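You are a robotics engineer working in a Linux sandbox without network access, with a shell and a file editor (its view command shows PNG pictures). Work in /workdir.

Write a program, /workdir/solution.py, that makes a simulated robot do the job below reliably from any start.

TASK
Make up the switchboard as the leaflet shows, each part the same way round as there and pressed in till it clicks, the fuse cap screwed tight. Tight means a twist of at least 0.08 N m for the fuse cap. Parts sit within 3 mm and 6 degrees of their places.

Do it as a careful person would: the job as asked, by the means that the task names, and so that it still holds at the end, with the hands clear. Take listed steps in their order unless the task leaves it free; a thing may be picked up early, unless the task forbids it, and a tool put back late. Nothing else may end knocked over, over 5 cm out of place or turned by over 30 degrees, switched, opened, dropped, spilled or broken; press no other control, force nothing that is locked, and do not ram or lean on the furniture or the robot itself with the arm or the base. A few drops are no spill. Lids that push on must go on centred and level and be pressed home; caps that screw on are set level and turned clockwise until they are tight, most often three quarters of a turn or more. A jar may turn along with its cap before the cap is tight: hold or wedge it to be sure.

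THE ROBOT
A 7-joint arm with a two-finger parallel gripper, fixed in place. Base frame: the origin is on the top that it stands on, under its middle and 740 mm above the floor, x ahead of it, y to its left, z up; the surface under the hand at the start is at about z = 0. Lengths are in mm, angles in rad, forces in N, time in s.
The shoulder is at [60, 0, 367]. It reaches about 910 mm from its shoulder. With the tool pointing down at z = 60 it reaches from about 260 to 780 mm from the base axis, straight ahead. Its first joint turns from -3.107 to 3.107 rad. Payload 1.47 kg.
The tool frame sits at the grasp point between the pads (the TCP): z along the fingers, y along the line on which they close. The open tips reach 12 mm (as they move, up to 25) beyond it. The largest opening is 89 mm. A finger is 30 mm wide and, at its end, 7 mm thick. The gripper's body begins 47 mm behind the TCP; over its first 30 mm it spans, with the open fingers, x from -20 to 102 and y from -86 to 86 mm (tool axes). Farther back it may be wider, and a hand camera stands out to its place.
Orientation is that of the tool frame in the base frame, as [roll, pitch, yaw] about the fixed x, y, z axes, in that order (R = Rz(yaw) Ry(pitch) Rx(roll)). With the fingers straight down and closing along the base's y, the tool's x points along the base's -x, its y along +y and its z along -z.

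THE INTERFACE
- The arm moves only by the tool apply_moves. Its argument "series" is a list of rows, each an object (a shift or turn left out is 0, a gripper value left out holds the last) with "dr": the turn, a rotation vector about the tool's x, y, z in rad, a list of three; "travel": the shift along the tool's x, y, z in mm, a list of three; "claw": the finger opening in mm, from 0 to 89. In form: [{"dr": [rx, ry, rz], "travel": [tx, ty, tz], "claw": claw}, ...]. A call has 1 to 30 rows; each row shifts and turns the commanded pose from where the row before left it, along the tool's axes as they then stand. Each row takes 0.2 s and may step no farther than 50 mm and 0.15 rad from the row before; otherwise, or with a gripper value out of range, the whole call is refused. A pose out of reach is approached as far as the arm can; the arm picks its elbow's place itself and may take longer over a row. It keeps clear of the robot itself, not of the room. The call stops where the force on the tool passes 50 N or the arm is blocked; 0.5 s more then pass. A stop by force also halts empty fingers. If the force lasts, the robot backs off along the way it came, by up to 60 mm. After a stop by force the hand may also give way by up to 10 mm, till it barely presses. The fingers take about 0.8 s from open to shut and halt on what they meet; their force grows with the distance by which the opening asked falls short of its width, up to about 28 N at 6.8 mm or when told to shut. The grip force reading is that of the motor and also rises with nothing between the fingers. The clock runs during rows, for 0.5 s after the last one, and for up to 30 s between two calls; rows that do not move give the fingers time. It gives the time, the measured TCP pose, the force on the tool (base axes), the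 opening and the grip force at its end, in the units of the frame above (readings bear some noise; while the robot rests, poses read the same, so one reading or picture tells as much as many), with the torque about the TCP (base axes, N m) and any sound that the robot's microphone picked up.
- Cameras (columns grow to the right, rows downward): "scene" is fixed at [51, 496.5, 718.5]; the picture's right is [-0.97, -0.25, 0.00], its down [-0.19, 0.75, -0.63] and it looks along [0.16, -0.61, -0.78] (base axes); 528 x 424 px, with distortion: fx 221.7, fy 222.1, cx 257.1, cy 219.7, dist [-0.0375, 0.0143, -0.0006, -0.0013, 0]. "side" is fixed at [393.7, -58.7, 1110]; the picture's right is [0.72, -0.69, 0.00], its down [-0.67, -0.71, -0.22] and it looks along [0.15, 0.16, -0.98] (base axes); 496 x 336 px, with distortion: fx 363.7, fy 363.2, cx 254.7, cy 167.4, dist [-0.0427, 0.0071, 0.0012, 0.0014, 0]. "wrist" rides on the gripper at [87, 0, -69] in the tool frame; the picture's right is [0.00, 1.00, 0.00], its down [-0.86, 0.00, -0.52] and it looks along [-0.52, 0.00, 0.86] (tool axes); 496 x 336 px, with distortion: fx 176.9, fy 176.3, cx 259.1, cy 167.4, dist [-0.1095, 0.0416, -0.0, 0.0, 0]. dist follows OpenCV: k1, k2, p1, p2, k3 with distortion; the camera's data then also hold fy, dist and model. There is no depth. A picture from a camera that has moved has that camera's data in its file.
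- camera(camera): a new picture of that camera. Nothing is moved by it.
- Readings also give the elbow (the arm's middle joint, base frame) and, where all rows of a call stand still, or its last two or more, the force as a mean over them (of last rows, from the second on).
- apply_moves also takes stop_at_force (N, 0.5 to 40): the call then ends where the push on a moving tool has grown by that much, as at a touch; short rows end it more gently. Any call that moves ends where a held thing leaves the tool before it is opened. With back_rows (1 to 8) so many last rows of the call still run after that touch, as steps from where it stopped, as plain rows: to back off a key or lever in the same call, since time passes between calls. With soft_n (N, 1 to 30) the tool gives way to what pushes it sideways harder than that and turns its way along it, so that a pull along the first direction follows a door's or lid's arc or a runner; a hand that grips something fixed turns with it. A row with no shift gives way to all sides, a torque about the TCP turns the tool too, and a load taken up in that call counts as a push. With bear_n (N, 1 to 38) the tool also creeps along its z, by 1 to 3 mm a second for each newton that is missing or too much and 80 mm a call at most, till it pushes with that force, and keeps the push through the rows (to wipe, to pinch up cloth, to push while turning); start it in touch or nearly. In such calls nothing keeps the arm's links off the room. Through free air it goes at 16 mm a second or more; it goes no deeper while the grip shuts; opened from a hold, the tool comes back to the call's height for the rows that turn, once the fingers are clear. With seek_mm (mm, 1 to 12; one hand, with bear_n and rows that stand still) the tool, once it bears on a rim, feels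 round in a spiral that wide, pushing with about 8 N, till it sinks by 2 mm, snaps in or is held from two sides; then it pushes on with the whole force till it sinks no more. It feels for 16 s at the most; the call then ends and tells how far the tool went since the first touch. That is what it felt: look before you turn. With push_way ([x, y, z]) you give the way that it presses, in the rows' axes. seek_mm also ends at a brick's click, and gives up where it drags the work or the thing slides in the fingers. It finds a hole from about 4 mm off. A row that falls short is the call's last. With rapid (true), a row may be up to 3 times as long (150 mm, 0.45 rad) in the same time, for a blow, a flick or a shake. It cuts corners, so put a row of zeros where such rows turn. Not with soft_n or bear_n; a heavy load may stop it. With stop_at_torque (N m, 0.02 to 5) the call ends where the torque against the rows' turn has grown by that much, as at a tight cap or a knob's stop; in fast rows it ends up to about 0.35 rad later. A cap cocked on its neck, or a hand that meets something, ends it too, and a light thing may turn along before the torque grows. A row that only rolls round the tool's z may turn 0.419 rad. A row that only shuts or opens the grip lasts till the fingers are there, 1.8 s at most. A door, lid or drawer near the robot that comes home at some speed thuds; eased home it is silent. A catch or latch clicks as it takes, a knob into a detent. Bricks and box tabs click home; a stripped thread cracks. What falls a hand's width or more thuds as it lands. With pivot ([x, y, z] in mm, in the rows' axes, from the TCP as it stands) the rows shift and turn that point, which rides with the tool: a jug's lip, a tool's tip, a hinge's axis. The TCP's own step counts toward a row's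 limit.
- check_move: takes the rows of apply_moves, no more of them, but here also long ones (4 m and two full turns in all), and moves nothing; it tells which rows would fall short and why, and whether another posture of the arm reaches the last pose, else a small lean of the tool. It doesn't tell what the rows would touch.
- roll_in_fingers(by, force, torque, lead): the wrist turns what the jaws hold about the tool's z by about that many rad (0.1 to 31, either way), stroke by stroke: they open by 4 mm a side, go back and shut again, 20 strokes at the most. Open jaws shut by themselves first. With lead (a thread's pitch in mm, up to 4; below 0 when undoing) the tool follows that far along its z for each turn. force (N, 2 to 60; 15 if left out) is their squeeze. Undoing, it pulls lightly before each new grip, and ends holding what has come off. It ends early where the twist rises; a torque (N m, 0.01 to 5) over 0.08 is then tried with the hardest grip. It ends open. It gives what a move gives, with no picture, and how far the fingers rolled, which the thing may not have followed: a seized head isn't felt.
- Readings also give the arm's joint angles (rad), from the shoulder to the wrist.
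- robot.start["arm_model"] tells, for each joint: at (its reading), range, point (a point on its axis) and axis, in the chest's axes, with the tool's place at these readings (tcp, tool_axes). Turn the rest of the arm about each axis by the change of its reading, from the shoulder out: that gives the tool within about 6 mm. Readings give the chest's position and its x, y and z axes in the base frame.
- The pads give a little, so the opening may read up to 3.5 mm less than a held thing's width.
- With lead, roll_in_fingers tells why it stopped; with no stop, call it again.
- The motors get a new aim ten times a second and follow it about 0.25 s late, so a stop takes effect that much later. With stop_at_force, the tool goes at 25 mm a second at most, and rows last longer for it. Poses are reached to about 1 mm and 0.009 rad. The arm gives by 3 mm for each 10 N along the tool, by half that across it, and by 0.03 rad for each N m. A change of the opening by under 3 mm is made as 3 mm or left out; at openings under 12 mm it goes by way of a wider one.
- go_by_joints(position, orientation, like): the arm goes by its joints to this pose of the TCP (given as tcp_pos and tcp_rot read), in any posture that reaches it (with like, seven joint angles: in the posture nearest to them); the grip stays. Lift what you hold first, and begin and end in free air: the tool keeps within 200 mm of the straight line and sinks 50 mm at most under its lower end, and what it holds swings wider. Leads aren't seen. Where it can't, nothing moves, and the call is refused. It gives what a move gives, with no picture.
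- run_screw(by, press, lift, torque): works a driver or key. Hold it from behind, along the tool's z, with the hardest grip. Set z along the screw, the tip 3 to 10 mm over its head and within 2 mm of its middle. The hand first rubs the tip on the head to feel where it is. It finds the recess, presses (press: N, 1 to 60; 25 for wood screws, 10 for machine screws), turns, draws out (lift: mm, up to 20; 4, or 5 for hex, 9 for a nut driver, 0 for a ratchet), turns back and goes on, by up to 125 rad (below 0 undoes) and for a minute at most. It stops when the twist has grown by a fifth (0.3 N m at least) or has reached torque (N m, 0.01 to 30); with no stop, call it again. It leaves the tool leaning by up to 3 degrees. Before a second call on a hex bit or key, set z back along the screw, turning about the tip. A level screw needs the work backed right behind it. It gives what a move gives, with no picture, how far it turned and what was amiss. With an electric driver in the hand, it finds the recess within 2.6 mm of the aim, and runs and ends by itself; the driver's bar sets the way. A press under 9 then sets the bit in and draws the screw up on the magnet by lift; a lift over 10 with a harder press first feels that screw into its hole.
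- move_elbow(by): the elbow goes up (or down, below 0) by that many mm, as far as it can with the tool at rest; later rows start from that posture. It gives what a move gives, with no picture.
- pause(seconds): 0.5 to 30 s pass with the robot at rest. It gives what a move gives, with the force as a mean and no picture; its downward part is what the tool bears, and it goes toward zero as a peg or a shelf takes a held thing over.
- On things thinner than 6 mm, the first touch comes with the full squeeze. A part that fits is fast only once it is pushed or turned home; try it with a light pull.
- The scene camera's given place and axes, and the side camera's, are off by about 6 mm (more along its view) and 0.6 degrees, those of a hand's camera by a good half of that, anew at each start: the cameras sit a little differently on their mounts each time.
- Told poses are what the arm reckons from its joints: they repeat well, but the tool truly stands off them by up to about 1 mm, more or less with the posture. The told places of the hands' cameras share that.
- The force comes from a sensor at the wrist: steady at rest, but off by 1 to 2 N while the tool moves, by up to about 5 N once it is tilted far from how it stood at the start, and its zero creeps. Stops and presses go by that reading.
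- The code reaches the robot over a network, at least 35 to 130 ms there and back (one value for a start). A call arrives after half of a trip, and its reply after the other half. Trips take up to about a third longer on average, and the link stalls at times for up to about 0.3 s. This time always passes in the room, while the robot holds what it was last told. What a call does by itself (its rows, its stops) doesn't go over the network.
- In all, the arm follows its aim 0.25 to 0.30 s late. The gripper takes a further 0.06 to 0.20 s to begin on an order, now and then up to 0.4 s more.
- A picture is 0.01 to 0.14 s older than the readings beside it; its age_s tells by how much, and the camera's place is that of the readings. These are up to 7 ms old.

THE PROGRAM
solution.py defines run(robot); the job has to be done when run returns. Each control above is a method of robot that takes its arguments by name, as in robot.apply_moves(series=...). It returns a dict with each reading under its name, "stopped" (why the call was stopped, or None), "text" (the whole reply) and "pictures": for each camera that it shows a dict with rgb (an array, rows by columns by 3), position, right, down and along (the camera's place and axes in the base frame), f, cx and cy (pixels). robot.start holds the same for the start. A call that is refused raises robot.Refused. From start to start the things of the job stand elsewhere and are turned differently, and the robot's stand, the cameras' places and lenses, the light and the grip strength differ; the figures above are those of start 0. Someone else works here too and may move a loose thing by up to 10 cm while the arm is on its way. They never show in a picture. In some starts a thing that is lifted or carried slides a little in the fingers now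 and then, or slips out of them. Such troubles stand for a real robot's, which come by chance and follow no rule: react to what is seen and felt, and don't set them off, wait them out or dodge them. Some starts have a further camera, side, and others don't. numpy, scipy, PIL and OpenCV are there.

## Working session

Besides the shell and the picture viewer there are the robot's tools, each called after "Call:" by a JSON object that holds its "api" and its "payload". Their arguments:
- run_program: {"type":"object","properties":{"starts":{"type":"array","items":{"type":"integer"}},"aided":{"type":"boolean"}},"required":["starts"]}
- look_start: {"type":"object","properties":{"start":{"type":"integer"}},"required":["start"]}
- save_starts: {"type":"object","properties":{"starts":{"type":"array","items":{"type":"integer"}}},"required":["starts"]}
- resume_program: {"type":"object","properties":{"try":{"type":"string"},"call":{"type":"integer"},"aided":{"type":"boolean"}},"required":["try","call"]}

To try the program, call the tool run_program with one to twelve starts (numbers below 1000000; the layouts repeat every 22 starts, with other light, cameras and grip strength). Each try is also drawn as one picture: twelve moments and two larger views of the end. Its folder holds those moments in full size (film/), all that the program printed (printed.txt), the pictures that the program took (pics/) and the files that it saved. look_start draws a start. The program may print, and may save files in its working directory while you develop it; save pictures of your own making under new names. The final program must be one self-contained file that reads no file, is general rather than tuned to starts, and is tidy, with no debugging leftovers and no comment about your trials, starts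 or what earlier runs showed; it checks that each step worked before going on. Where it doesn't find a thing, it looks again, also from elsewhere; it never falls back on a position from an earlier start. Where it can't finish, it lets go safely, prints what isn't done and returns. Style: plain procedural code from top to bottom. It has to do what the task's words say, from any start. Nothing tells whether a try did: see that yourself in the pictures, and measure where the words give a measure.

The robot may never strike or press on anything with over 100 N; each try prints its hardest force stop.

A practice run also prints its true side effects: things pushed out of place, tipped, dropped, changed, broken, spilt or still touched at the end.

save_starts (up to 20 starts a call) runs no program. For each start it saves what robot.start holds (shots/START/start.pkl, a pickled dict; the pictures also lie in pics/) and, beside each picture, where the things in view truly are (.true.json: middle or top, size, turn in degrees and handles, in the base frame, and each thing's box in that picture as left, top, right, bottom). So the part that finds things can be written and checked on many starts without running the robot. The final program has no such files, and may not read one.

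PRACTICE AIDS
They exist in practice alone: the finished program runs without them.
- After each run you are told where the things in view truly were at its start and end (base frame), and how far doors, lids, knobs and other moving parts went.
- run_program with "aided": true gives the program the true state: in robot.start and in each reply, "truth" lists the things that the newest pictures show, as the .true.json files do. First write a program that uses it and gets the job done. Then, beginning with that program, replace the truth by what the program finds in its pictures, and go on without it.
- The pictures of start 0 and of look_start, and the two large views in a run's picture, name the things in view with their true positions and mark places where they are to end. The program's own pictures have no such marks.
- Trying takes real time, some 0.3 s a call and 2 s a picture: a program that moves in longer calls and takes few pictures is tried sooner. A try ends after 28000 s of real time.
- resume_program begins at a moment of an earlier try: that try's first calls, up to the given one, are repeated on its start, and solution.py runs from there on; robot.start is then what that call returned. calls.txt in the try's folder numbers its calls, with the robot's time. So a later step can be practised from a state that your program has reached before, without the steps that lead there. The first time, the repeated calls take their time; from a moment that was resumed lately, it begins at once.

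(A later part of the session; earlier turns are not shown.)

```bash
cd /workdir; ls; ls dev runs | head -120; wc -l dev/p*.py; cat dev/p0_head.py dev/p1_models.py
```

```text
base.py
dev
exp.py
meas.py
pics
runs
shots
solution.py
start0
tl.py
up.py
v
dev:
cal.pkl
col.pkl
faces.py
fing.py
gather.py
lib.py
p0_head.py
p1_models.py
p2_camera.py
p3_colour.py
p4_find.py
s1.py
s2.py
s3.py
s4.py
s5.py
s6.py
s7.py
s8.py
s9.py
t1.py
t2.py
t3.py
t4.py
t5.py
world0.pkl
world1.pkl
world10.pkl
world11.pkl
world12.pkl
world13.pkl
world18.pkl
world20.pkl
world21.pkl
world3.pkl
world5.pkl
world6.pkl
world8.pkl
world9.pkl

runs:
002_start1
004_start14
005_start14
006_start14
007_start14
008_start14
009_start14
010_start14
011_start14
012_start14
013_start14
014_start14
015_start0
015_start11
015_start12
015_start13
015_start3
015_start9
016_start1
016_start10
016_start18
016_start20
016_start21
016_start5
016_start6
016_start8
   63 dev/p0_head.py
  197 dev/p1_models.py
  134 dev/p2_camera.py
  141 dev/p3_colour.py
  249 dev/p4_find.py
  784 total
"""Makes up the switchboard with the wrist camera, the force sensor and the microphone.

The parts are found by fitting solid models to the pictures, gripped where the hand has room,
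stood upright where need be, and pressed into their places in the leaflet's order.
Lengths are in mm, angles in rad and forces in N. A pose is a pair (position, rotation matrix).
"""
import itertools

import cv2
import numpy as np
from scipy import ndimage, optimize
from scipy.spatial.transform import Rotation

UP = np.array([0., 0., 1.])
RANDOM = np.random.default_rng(1)


# ---------------------------------------------------------------- poses

def turn(vector):
    return cv2.Rodrigues(np.asarray(vector, float))[0]


def turn_of(matrix):
    return Rotation.from_matrix(matrix).as_rotvec()


def placed(x=0., y=0., z=0., yaw=0.):
    return np.array([x, y, z], float), turn(UP * yaw)


def down(yaw):
    """The tool pointing down, its camera on the side of the given direction."""
    return turn(UP * yaw) @ np.diag([1., -1., -1.])


def chain(outer, inner):
    return outer[0] + outer[1] @ inner[0], outer[1] @ inner[1]


def inverse(pose):
    return -pose[1].T @ pose[0], pose[1].T


def carry(pose, points):
    return np.asarray(points, float) @ pose[1].T + pose[0]


def shifted(pose, shift):
    return pose[0] + shift, pose[1]


def yaw_of(pose):
    return np.arctan2(pose[1][1, 0], pose[1][0, 0])


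def tilt_of(pose):
    return np.arccos(np.clip(pose[1][2, 2], -1, 1))


def apart(a, b):
    return np.linalg.norm(a[0] - b[0]), np.linalg.norm(turn_of(a[1] @ b[1].T))


# ---------------------------------------------------------------- what the things look like

# For each stuff: its shades on faces that look up, and on upright faces, in a neutral light.
DARK = [(10, 8, 6), (23, 19, 15), (38, 35, 31)]
COLOURS = {
    'white': ([(140, 136, 124), (214, 211, 198), (290, 285, 265)], [(45, 40, 32), (86, 79, 67), (160, 152, 135)]),
    'black': ([(25, 25, 24), (95, 95, 92)], DARK),
    'slate': ([(38, 38, 38), (61, 61, 62), (150, 150, 155)], DARK),
    'grey': ([(75, 75, 75), (150, 150, 150)], [(28, 26, 24), (75, 72, 68)]),
    'steel': ([(70, 70, 70), (132, 130, 124), (270, 265, 245)], [(30, 24, 20), (52, 42, 36), (130, 122, 108)]),
    'mark': ([(25, 22, 18), (130, 122, 110)], [(10, 8, 6), (70, 65, 58)]),
    'red': ([(130, 35, 32), (181, 50, 46), (230, 65, 60), (250, 190, 180)], [(45, 14, 12), (140, 40, 35)]),
    'orange': ([(190, 95, 35), (250, 135, 50), (260, 215, 170)], [(90, 42, 16), (200, 100, 38)]),
    'yellow': ([(165, 138, 45), (235, 198, 62), (255, 235, 150)], [(60, 48, 16), (175, 145, 46)]),
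    'brass': ([(70, 60, 35), (124, 106, 58), (240, 205, 120), (255, 255, 230)], [(35, 28, 15), (90, 72, 40)]),
    'blue': ([(60, 80, 150), (36, 40, 66), (80, 78, 88)], [(14, 15, 25), (30, 38, 85)]),
    'green': ([(60, 115, 62), (35, 52, 26), (95, 100, 62)], [(12, 18, 8), (32, 62, 26)]),
    'gold': ([(130, 104, 58), (166, 137, 80), (250, 220, 140)], [(45, 33, 15), (100, 78, 40)]),
    'cream': ([(110, 104, 90), (200, 193, 173), (255, 250, 230)], [(55, 50, 40), (170, 163, 143)]),
    'port': ([(60, 72, 135), (140, 155, 200)], [(25, 30, 60), (80, 90, 140)]),
    'glass': ([(85, 68, 52), (150, 135, 115)], [(85, 68, 52), (150, 135, 115)]),
    'mat': ([(48, 34, 26), (80, 58, 45), (120, 90, 74)], [(26, 18, 13), (48, 34, 26)]),
    'wood': ([(55, 43, 31), (104, 83, 61), (185, 142, 100)], [(32, 24, 17), (55, 43, 31)]),
}
STUFF = {name: 2 * k for k, name in enumerate(COLOURS)}


def block(colour, x, y, low, high, at=(0, 0)):
    """An upright prism, given by its half sizes."""
    return colour, np.array([(x, y), (-x, y), (-x, -y), (x, -y)], float) + at, low, high


def disc(colour, radius, low, high, at=(0, 0)):
    angles = np.linspace(0, 2 * np.pi, 20 if radius > 5 else 8, endpoint=False)
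    return colour, radius * np.c_[np.cos(angles), np.sin(angles)] + at, low, high


def module(colour, half, *marks):
    return [block(colour, half, 22.5, 22, 31), block('black', half - 1.5, 20, 0, 22), *marks]


def switch(colour):
    return module('white', 11.5, block(colour, 8.8, 17.6, 31, 34.8), block('mark', 4.5, 2, 34.8, 35.1, (0, 12)))


def bar(colour):
    return [block(colour, 30, 6, 0, 11), block('brass', 27, 4, 11, 17),
            *[disc('steel', 2.6, 17, 18, (x, 0)) for x in (-21, -10.5, 0, 10.5, 21)]]


def frame(colour, x, y, height, far, near, window):
    """A flat frame with a middle rib and two rows of windows, each row given by its crossbars."""
    rails = [block(colour, x, 34 - window, 0, height)]
    for side, bars in ((1, far), (-1, near)):
        rails.append(block(colour, x, (y - 34 - window) / 2, 0, height, (0, side * (y + 34 + window) / 2)))
        rails += [block(colour, (b - a) / 2, window, 0, height, ((a + b) / 2, side * 34)) for a, b in bars]
    return rails


def crossbars(*places):
    return [(-113, -92.5), (92.5, 113), *[(x - 1.5, x + 1.5) for x in places]]


SHAPES = {
    'neutral bar': bar('blue'),
    'earth bar': bar('green'),
    'lamp': module('white', 11.5, block('orange', 6.8, 11.8, 31, 34)),
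    'fuse holder': module('grey', 11.5, disc('brass', 5.8, 31, 36), disc('mark', 3.5, 36, 36.1)),
    'light switch': switch('white'),
    'bell push': switch('yellow'),
    'power switch': switch('red'),
    'fan regulator': module('white', 23.25, disc('steel', 3, 31, 40), *[
        disc('mark', 2 - k / 5, 31, 31.2, 19.2 * np.array([np.cos(k * np.pi / 4), np.sin(k * np.pi / 4)]))
        for k in range(5)]),
    'socket': module('white', 23.25, disc('mark', 4, 31, 31.2, (0, 11)),
                     *[disc('mark', 3, 31, 31.2, (x, -8.3)) for x in (-9.5, 9.5)]),
    'charger': module('slate', 23.25, *[piece for y in (-8, 8) for piece in (
        block('steel', 7.5, 3.7, 31, 31.5, (0, y)), block('port', 6, 2.2, 31.5, 31.7, (0, y)))]),
    'knob': [disc('steel', 14.8, 0, 14)],
    'fuse cap': [disc('black', 9.4, 0, 18)],
    'fuse': [disc('glass', 3, .1, 31.9), disc('steel', 3.2, 0, 7), disc('steel', 3.2, 25, 32)],
    'grid': frame('grey', 113, 75, 13, crossbars(-70.5, -47, -23.5, 0, 23.5, 47), crossbars(-47, -23.5, 23.5, 47), 20.8),
    'face plate': frame('gold', 115, 77, 8, *[[(-115, -94.5), (94.5, 115)]] * 2, 23.25),
    'box': [block('cream', 110, 72, 12, 15), *[block('cream', 113, 1.5, 12, 57, (0, y)) for y in (-73.5, 73.5)],
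            *[block('cream', 1.5, 72, 12, 57, (x, 0)) for x in (-111.5, 111.5)],
            block('blue', 32, 8, 15, 15.2, (-50, 0)), block('green', 32, 8, 15, 15.2, (50, 0))],
    'mat': [block('mat', 390, 160, 0, 12, (0, 45)), block('wood', 10, 10, 12, 24, (0, 150)),
            *[block('wood', 68, 5.5, 12, 24, (0, y)) for y in (-81.5, 81.5)],
            *[block('wood', 5.5, 45, 12, 24, (x, 0)) for x in (-119.5, 119.5)]],
    'leaflet': [block('white', 212, 4, 0, 315)],
    'stand': [block('black', 139, 173, 70, 102, (3, 37)), disc('black', 132, 0, 70), disc('white', 55, 102, 300, (60, 0))],
    'finger': [block('black', 15, 3.5, -20, 0, (0, 3.5)), block('black', 15, 5.5, -40, -20, (0, 5.5)),
               block('black', 15, 9.5, -52, -40, (0, 9.5)), block('black', 15, 18, -72, -52, (0, 18))],
    'palm': [block('grey', 22, 50, -77, -47), block('grey', 38, 58, -170, -77), block('grey', 42, 42, -295, -170),
             block('black', 12, 30, -127, -73, (-48, 0)), block('black', 27, 6, -140, -85, (63, 0)),
             block('black', 17, 16, -105, -60, (99, 0))],
    'table': [block('wood', 1500, 1500, -50, 0)],
}
ROUND = ('knob', 'fuse cap', 'fuse')
FRAMES = ('grid', 'face plate')
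MODELS = {}


def corners_of(piece):
    _, outline, low, high = piece
    return np.vstack([np.c_[outline, np.full(len(outline), z)] for z in (low, high)])


def outward(outline):
    along = np.roll(outline, -1, 0) - outline
    return np.c_[along[:, 1], -along[:, 0]] / np.linalg.norm(along, axis=1)[:, None]


def planes_of(piece):
    """The normals of a prism's faces, and how far out along them the faces lie."""
    if id(piece) not in MODELS:
        _, outline, low, high = piece
        sides = outward(outline)
        MODELS[id(piece)] = (np.vstack([np.c_[sides, np.zeros(len(sides))], -UP, UP]),
                             np.r_[(outline * sides).sum(1), -low, high], piece)
    return MODELS[id(piece)][:2]


def depth_in(piece, points):
    """How deep points lie in a prism; below 0 outside."""
    normals, offsets = planes_of(piece)
    return (offsets[:, None] - normals @ points.T).min(0)


def spread(length, gap):
    count = max(1, int(np.ceil(length / gap)))
    return (np.arange(count) + .5) / count


def surface(name, gap):
    """Points about gap apart on a shape's open surface: rows of position, normal, area, colour."""
    if (name, gap) not in MODELS:
        rows = []
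        for piece in SHAPES[name]:
            colour, outline, low, high = piece
            code, least, size = STUFF[colour], outline.min(0), np.ptp(outline, axis=0)
            flat = np.array([[*(least + size * (u, v)), low] for u in spread(size[0], gap) for v in spread(size[1], gap)])
            area = size.prod() / len(flat)
            for x, y, _ in flat[depth_in(piece, flat) >= 0]:
                rows += [(x, y, high, 0, 0, 1, area, code), (x, y, low, 0, 0, -1, area, code)]
            if high - low > 1:
                for a, b, normal in zip(outline, np.roll(outline, -1, 0), outward(outline)):
                    length = np.linalg.norm(b - a)
                    spots = list(itertools.product(spread(length, gap), spread(high - low, gap)))
                    rows += [(*(a + (b - a) * u), low + (high - low) * v, *normal, 0, length * (high - low) / len(spots), code)
                             for u, v in spots]
        rows = np.array(rows)
        covered = np.any([depth_in(piece, rows[:, :3] + .05 * rows[:, 3:6]) > 0 for piece in SHAPES[name]], axis=0)
        MODELS[name, gap] = rows[~covered].astype(np.float32)
    return MODELS[name, gap]


def rim(x, y, z, gap, at=(0, 0), sign=1):
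    """Points along the outline of a level rectangle: rows of position and the way out of the solid."""
    _, outline, _, _ = block('', x, y, z, z, at)
    return np.array([(*(a + (b - a) * u), z, *(sign * normal), 0)
                     for a, b, normal in zip(outline, np.roll(outline, -1, 0), outward(outline))
                     for u in .1 + .8 * spread(np.linalg.norm(b - a), gap)])



def edges_of(name):
    """The top edges by which the box or a frame is measured."""
    if name == 'box':
        return rim(113, 75, 57, 8)
    x, y, z, window = (113, 75, 13, (92.5, 20.8)) if name == 'grid' else (115, 77, 8, (94.5, 23.25))
    return np.vstack([rim(x, y, z, 8), *[rim(*window, z, 10, (0, row), -1) for row in (-34, 34)]])


def corners_in(name):
    return np.vstack([corners_of(piece) for piece in SHAPES[name]])


def same_turns(name):
    """The turns about its upright that make no difference to a part."""
    if name in ROUND:
        return np.arange(24) * np.pi / 12
    return (0, np.pi) if name in ('lamp', 'fuse holder', 'charger', 'neutral bar', 'earth bar') else (0,)


def centre_of(name):
    return UP * max(high for _, _, _, high in SHAPES[name][:2]) / 2


def fingertip(opening):
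    """How far the tips reach beyond the TCP."""
    return np.sqrt(55 ** 2 - (opening - 17) ** 2 / 4) - 29.8


def fingers(tool, opening):
    return [('finger', chain(tool, placed(0, side * opening / 2, fingertip(opening), np.pi * (side < 0)))) for side in (1, -1)]
```

```bash
cd /workdir; cat dev/p2_camera.py dev/p3_colour.py
```

```text
# ---------------------------------------------------------------- pictures

SIZE = (544, 368)
CAMERA = {'error': np.zeros(6)}


def view_from(picture, tool, opening):
    """A wrist picture without its lens distortion, and a mask of what the hand leaves free."""
    if 'map' not in CAMERA:
        lens = np.array([[picture['f'], 0, picture['cx']], [0, picture['fy'], picture['cy']], [0, 0, 1]])
        ideal = np.array([[picture['f'], 0, SIZE[0] / 2], [0, picture['f'], SIZE[1] / 2], [0, 0, 1]])
        CAMERA['map'] = cv2.initUndistortRectifyMap(lens, np.array(picture['dist'], float), None, ideal, SIZE, cv2.CV_32FC1)
        CAMERA['f'] = picture['f']
    u, v = CAMERA['map']
    rgb = np.asarray(picture['rgb'], np.float32)
    axes = Rotation.from_matrix(np.array([picture['right'], picture['down'], picture['along']]).T).as_matrix()
    view = {'rgb': cv2.remap(rgb, u, v, cv2.INTER_CUBIC, borderMode=cv2.BORDER_REPLICATE),
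            'told': (np.array(picture['position'], float), axes), 'hand': fingers(tool, opening),
            'inside': (u > 1) & (v > 1) & (u < rgb.shape[1] - 2) & (v < 280)}
    view['free'] = view['inside'] & ~ndimage.binary_dilation(trace(eye_of(view), view['hand'])[1], iterations=6)
    return view


def eye_of(view, error=None):
    """The camera's pose, corrected for how it sits on its mount."""
    error = CAMERA['error'] if error is None else error
    return chain(view['told'], (error[:3], turn(error[3:] / 100)))


def project(eye, points):
    local = (points - eye[0]) @ eye[1]
    return local[..., :2] * (CAMERA['f'] / np.maximum(local[..., 2:], 5)) + np.array(SIZE) / 2


def pixels(image, spots):
    """The nearest pixels; the picture's border stands for all that lies outside."""
    return image[np.clip(spots[..., 1] + .5, 0, SIZE[1] - 1).astype(int), np.clip(spots[..., 0] + .5, 0, SIZE[0] - 1).astype(int)]


def trace(eye, things, window=(0, 0, *SIZE), fine=1):
    """Draws (name, pose) pairs into a window of the picture.

    Gives each pixel's inverse depth and face number (0 for none), and each face's stuff and thing.
    """
    x, y = (((np.arange(window[k] * fine, window[k + 2] * fine, dtype=np.float32) + .5) / fine - .5 - SIZE[k] / 2) / CAMERA['f']
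            for k in (0, 1))
    near, faces, stuffs, owners = np.zeros((len(y), len(x)), np.float32), np.zeros((len(y), len(x)), np.int32), [STUFF['wood']], [-1]
    for owner, (name, pose) in enumerate(things):
        own = chain(inverse(pose), eye)
        for piece in SHAPES[name]:
            normals, offsets = planes_of(piece)
            gaps = offsets - normals @ own[0]
            corners = (corners_of(piece) - own[0]) @ own[1]
            spots = corners[:, :2] / np.maximum(corners[:, 2:], .01)
            cols, rows = (slice(*np.searchsorted(axis, (spots[:, k].min(), spots[:, k].max()))) for k, axis in enumerate((x, y)))
            front = gaps < 0
            if not front.any() or not near[rows, cols].size or corners[:, 2].max() < 0:
                continue
            a, b, c = (normals @ own[1] / (gaps[:, None] + 1e-9)).T.astype(np.float32)[..., None, None]
            meets = a * x[cols] + (b * y[rows, None] + c)
            first = meets[front].min(0)
            hit = (first > meets[~front].max(0)) & (first > near[rows, cols])
            near[rows, cols][hit] = first[hit]
            faces[rows, cols][hit] = len(stuffs) + meets[front][:, hit].argmin(0)
            stuffs += list(STUFF[piece[0]] + (normals[front] @ pose[1][2] < .5))
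            owners += [owner] * front.sum()
    return near, faces, np.array(stuffs), np.array(owners)


def find_edges(view, eye, edges, reach, sign):
    """Looks across each model edge for the strongest step; sign 1 wants the solid brighter, 0 takes any step."""
    spots = project(eye, edges[:, :3])
    along = project(eye, edges[:, :3] + edges[:, 6:9]) - spots
    along /= np.linalg.norm(along, axis=1)[:, None] + 1e-9
    across = np.c_[along[:, 1], -along[:, 0]]
    across *= np.sign((across * (project(eye, edges[:, :3] + edges[:, 3:6]) - spots)).sum(1))[:, None]
    steps = np.arange(-reach - 1.25, reach + 1.26, .25)
    line = spots[:, None] + across[:, None] * steps[:, None]
    profile = sum(cv2.remap(view['rgb'], (line + k * along[:, None]).astype(np.float32), None, cv2.INTER_CUBIC) for k in (-1, 0, 1)) / 3
    change = profile[:, :-6] - profile[:, 6:]
    strength = sign * change.sum(2) / 1.7 if sign else np.linalg.norm(change, axis=2)
    steps, rows = steps[3:-3], np.arange(len(edges))
    peaks = (strength[:, 1:-1] >= strength[:, :-2]) & (strength[:, 1:-1] >= strength[:, 2:])
    best = (peaks * strength[:, 1:-1] * np.exp(-.7 * (steps[1:-1] / reach) ** 2)).argmax(1) + 1
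    before, peak, after = (strength[rows, best + k] for k in (-1, 0, 1))
    offset = steps[best] + .125 * np.clip((after - before) / (2 * peak - before - after + 1e-9), -2, 2)
    return spots + across * offset[:, None], across, (peak > 7) & peaks[rows, best - 1] & pixels(view['free'], spots)


def fit_edges(views, things, reaches, play, calibrate=False):
    """Moves things, given as (edges, pose, sign), till their edges lie on those in the views.

    play tells how far each thing may shift and turn (in 0.01 rad) along and about its own axes.
    Returns the poses and the share of edge points that were found in their places.
    """
    edges = [np.c_[rows, np.cross(UP, rows[:, 3:6])] for rows, _, _ in things]
    spring = 1 / np.r_[np.tile(play, len(things)), [5, 5, 5, 1, 1, 1] if calibrate else []]
    state = np.zeros(len(spring))

    def unpack(state):
        poses = [chain(pose, (s[:3], turn(s[3:] / 100))) for (_, pose, _), s in zip(things, state.reshape(-1, 6))]
        return poses, [eye_of(view, CAMERA['error'] + (state[-6:] if calibrate else 0)) for view in views]

    def misses(state, found):
        poses, eyes = unpack(state)
        return np.concatenate([((project(eyes[v], carry(poses[t], points)) - spots) * across).sum(1)
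                               for v, t, points, spots, across in found])

    for reach in reaches:
        poses, eyes = unpack(state)
        found, sought = [], 0
        for (v, view), (t, pose) in itertools.product(enumerate(views), enumerate(poses)):
            rows = np.c_[carry(pose, edges[t][:, :3]), edges[t][:, 3:6] @ pose[1].T, edges[t][:, 6:] @ pose[1].T]
            sight = eyes[v][0] - rows[:, :3]
            clear = (sight @ pose[1][:, 2] > .55 * np.linalg.norm(sight, axis=1)) & pixels(view['free'], project(eyes[v], rows[:, :3]))
            clear &= ((sight * rows[:, 3:6]).sum(1) < 0) | (things[t][2] <= 0)
            if clear.any():
                spots, across, good = find_edges(view, eyes[v], rows[clear], reach, things[t][2])
                found.append((v, t, edges[t][clear][good, :3], spots[good], across[good]))
                sought += clear.sum()
        if sum(len(points) for _, _, points, _, _ in found) < 8:
            return poses, 0.
        for _ in range(3):
            miss = misses(state, found)
            slopes = np.array([(misses(state + .01 * unit, found) - miss) / .01 for unit in np.eye(len(state))])
            weighted = slopes / (1 + (4 * miss / reach) ** 2)
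            state -= np.linalg.solve(weighted @ slopes.T + np.diag(spring ** 2), weighted @ miss + spring ** 2 * state)
    share = (abs(misses(state, found)) < .7).sum() / sought
    poses, _ = unpack(state)
    if calibrate:
        CAMERA['error'] = CAMERA['error'] + state[-6:]
    return poses, share


# ---------------------------------------------------------------- matching by colour

BINS = 48


def learn_colours(gain):
    """Tabulates how well each pixel colour suits each stuff, for a camera with these gains."""
    axis = (np.arange(BINS, dtype=np.float32) + .5) * 16 / BINS
    cube = np.array(np.meshgrid(axis, axis, axis, indexing='ij')).reshape(3, -1)
    slack, table = (.2 + .016 * cube.mean(0)) ** 2, []
    for name, both in COLOURS.items():
        for shades in map(np.array, both):
            grey, squares = shades.mean(1)[:, None], []
            for vividness in (.87, 1, 1.13) if name in ('mat', 'wood') else (.55, .7, .85, 1, 1.12, 1.24):
                line = np.sqrt(np.clip((grey + vividness * (shades - grey)) * gain, 0, 255)).astype(np.float32)
                for a, b in zip(line, line[1:]):
                    off, way = cube - a[:, None], b - a
                    share = np.clip(way @ off / (way @ way + 1e-6), 0, 1)
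                    squares.append(((off - way[:, None] * share) ** 2).sum(0))
            length = np.linalg.norm(np.diff(np.sqrt(shades), axis=0), axis=1).sum()
            table.append(-2.5 * np.log1p(np.min(squares, axis=0) / slack / 3) - .5 * np.log(length + 1))
    CAMERA['suits'], CAMERA['gain'] = np.array(table, np.float32), gain


def colour_codes(view):
    level = (np.sqrt(np.clip(view['rgb'], 0, 255)) * BINS / 16).astype(np.int32)
    return (level[..., 0] * BINS + level[..., 1]) * BINS + level[..., 2]


def explain(view, known):
    """Notes for each pixel how well the known things or the bare table explain it, and how far it sees."""
    suits, code = CAMERA['suits'], colour_codes(view)
    near, faces, stuffs, owners = trace(eye_of(view), known + view['hand'])
    names = np.array([name for name, _ in known + view['hand']] + ['table'])[owners]
    usual = np.maximum(suits[[STUFF['mat'], STUFF['wood']]].max(0), suits[[STUFF['mat'] + 1, STUFF['wood'] + 1]].max(0) - 1)[code]
    for stuff in set(stuffs) - {STUFF[name] + k for name in ('mat', 'wood') for k in (0, 1)}:
        there = cv2.dilate(np.uint8(stuffs == stuff)[faces], np.ones((5, 5))) > 0
        usual[there] = np.maximum(usual[there], suits[stuff, code[there]])
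    blind = cv2.dilate(np.uint8(np.isin(names, ('leaflet', 'stand')))[faces], np.ones((7, 7))) > 0
    usual[blind] = suits.max(0)[code[blind]]
    view.update(code=code, usual=usual, range=view['inside'] * (5 + 1 / np.maximum(cv2.dilate(near, np.ones((3, 3))), 1e-4)))


def lookup(view, points):
    """The pixels at which points show, as flat indices, and whether they are in sight."""
    eye = eye_of(view)
    local = (points - eye[0].astype(np.float32)) @ eye[1].astype(np.float32)
    scale = np.float32(CAMERA['f']) / np.maximum(local[..., 2], 5)
    u, v = (np.clip(local[..., k] * scale + (SIZE[k] / 2 + .5), 0, SIZE[k] - 1).astype(np.int32) for k in (0, 1))
    index = v * SIZE[0] + u
    return index, (local[..., 2] > 5) & (local[..., 2] < view['range'].take(index))


def likeness(model, positions, rotations, views):
    """For many poses of a model: by how much it explains the views better than what is known, in mm2."""
    rotations = rotations.transpose(0, 2, 1).astype(np.float32)
    points, normals = model[:, :3] @ rotations + positions[:, None].astype(np.float32), model[:, 3:6] @ rotations
    rows = (model[:, 7].astype(np.int32) + (normals[..., 2] < .5)) * BINS ** 3
    total = 0
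    for view in views:
        sight = eye_of(view)[0].astype(np.float32) - points
        facing = np.einsum('ijk,ijk->ij', sight, normals).clip(0) / np.sqrt(np.einsum('ijk,ijk->ij', sight, sight))
        index, seen = lookup(view, points)
        gain = CAMERA['suits'].take(rows + view['code'].take(index)) - view['usual'].take(index)
        total = total + (gain.clip(-2.5, 2.5) * facing * seen) @ model[:, 6]
    return total / len(views)


def climb(score, state, spread_by, rounds, count=100):
    """Cross-entropy search for the state with the highest score."""
    state, spread_by = np.array(state, float), np.array(spread_by, float)
    for _ in range(rounds):
        tries = state + RANDOM.normal(size=(count, len(state))) * spread_by
        tries[0] = state
        best = tries[np.argsort(-score(tries))[:count // 8]]
        state, spread_by = best.mean(0), .7 * best.std(0) + .3 * spread_by
    return score(state[None])[0], state


# ---------------------------------------------------------------- matching by drawing

def blur(image, width):
    return cv2.GaussianBlur(image, (0, 0), width).reshape(image.shape)


def compare(view, name, pose):
    """Draws a part, each face in the shade that suits the view best.

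    Returns the fine detail of the picture there, what the drawing leaves of it, and how the drawing changes with the pose.
    """
    eye, fine = eye_of(view), 3
    spots = project(eye, carry(pose, corners_in(name)))
    left, top, right, bottom = window = np.r_[spots.min(0) - 5, spots.max(0) + 6].clip(0, SIZE * 2).astype(int)
    if min(right - left, bottom - top) < 8:
        return np.zeros(0), np.zeros(0), np.zeros((6, 0))
    near, faces, stuffs, _ = trace(eye, [(name, pose)], window, fine)
    picture, (v, u) = view['rgb'][top:bottom, left:right], np.mgrid[top:bottom, left:right]
    cells = np.arange(u.size).reshape(u.shape).repeat(fine, 0).repeat(fine, 1)
    cover = np.bincount((cells * len(stuffs) + faces).ravel(), minlength=u.size * len(stuffs))
    cover = blur(np.float32(cover / fine ** 2).reshape(*u.shape, -1), .62)
    depth = 1 / np.maximum(cv2.dilate(near, np.ones((13, 13)))[1::fine, 1::fine], 1e-4)
    bare = np.float32(cover[..., :1] > .97)
    behind = blur(picture * bare, 1.2) / (blur(bare, 1.2) + 1e-9)
    used = (bare[..., 0] == 0) & (depth < view['range'][top:bottom, left:right].clip(0, 2000))
    shares, rest = cover[used][:, 1:], (picture - cover[..., :1] * behind)[used]
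    nominal = np.array([np.mean(shades[:3], 0) for shades in itertools.chain(*COLOURS.values())])[stuffs[1:]] * CAMERA['gain']
    shades = np.linalg.solve(shares.T @ shares + .2 * np.eye(len(nominal)), shares.T @ rest + .2 * nominal)
    drawing = np.float32(cover[..., :1] * behind + cover[..., 1:] @ shades)
    x, y = (u - SIZE[0] / 2) / CAMERA['f'], (v - SIZE[1] / 2) / CAMERA['f']
    arm = np.dstack([x, y, 1 + 0 * x]) * depth[..., None] @ eye[1].T + eye[0] - carry(pose, centre_of(name))
    arm *= used[..., None]
    slope_v, slope_u = (np.gradient(drawing, axis=k) - cover[..., :1] * np.gradient(behind, axis=k) for k in (0, 1))
    pull = np.stack([slope_u, slope_v, -slope_u * x[..., None] - slope_v * y[..., None]], -1) @ eye[1].T
    pull *= (-CAMERA['f'] / depth)[..., None, None]
    slopes = np.concatenate([pull, np.cross(arm[:, :, None], pull) / 20], -1).reshape(*u.shape, 18)
    stack, mask = np.float32(np.dstack([picture, picture - drawing, slopes])), np.float32(used[..., None])
    detail = (stack - blur(stack * mask, 2.5) / (blur(mask, 2.5) + 1e-9))[used]
    return detail[:, :3].ravel(), detail[:, 3:6].ravel(), detail[:, 6:].reshape(-1, 6).T


def align(views, name, pose, play, axes=np.eye(3), rounds=7):
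    """Moves a part till its drawing matches the views. Returns the pose and the share of detail that it explains.

    play tells how far it may shift and turn (in 0.05 rad) along and about the axes.
    """
    frame_of = np.kron(np.eye(2), axes)
    springs, moved, centre = frame_of @ np.diag(1 / np.square(play)) @ frame_of.T, np.zeros(6), centre_of(name)
    for _ in range(rounds):
        detail, miss, slopes = (np.concatenate(parts, -1) for parts in zip(*[compare(view, name, pose) for view in views]))
        if len(miss) < 90:
            return pose, 0.
        scale = 4 + 2 * np.median(abs(miss))
        weighted = slopes / (scale ** 2 + miss ** 2 / 4) / 10
        step = np.linalg.solve(weighted @ slopes.T + springs, weighted @ miss - springs @ moved)
        step *= min(1.2, 1.5 / abs(step).max())
        rotation = turn(step[3:] / 20) @ pose[1]
        pose, moved = (carry(pose, centre) + step[:3] - rotation @ centre, rotation), moved + step
        if abs(step).max() < .04:
            break
    return pose, 1 - (abs(miss) ** 1.5).sum() / (abs(detail) ** 1.5).sum()
```

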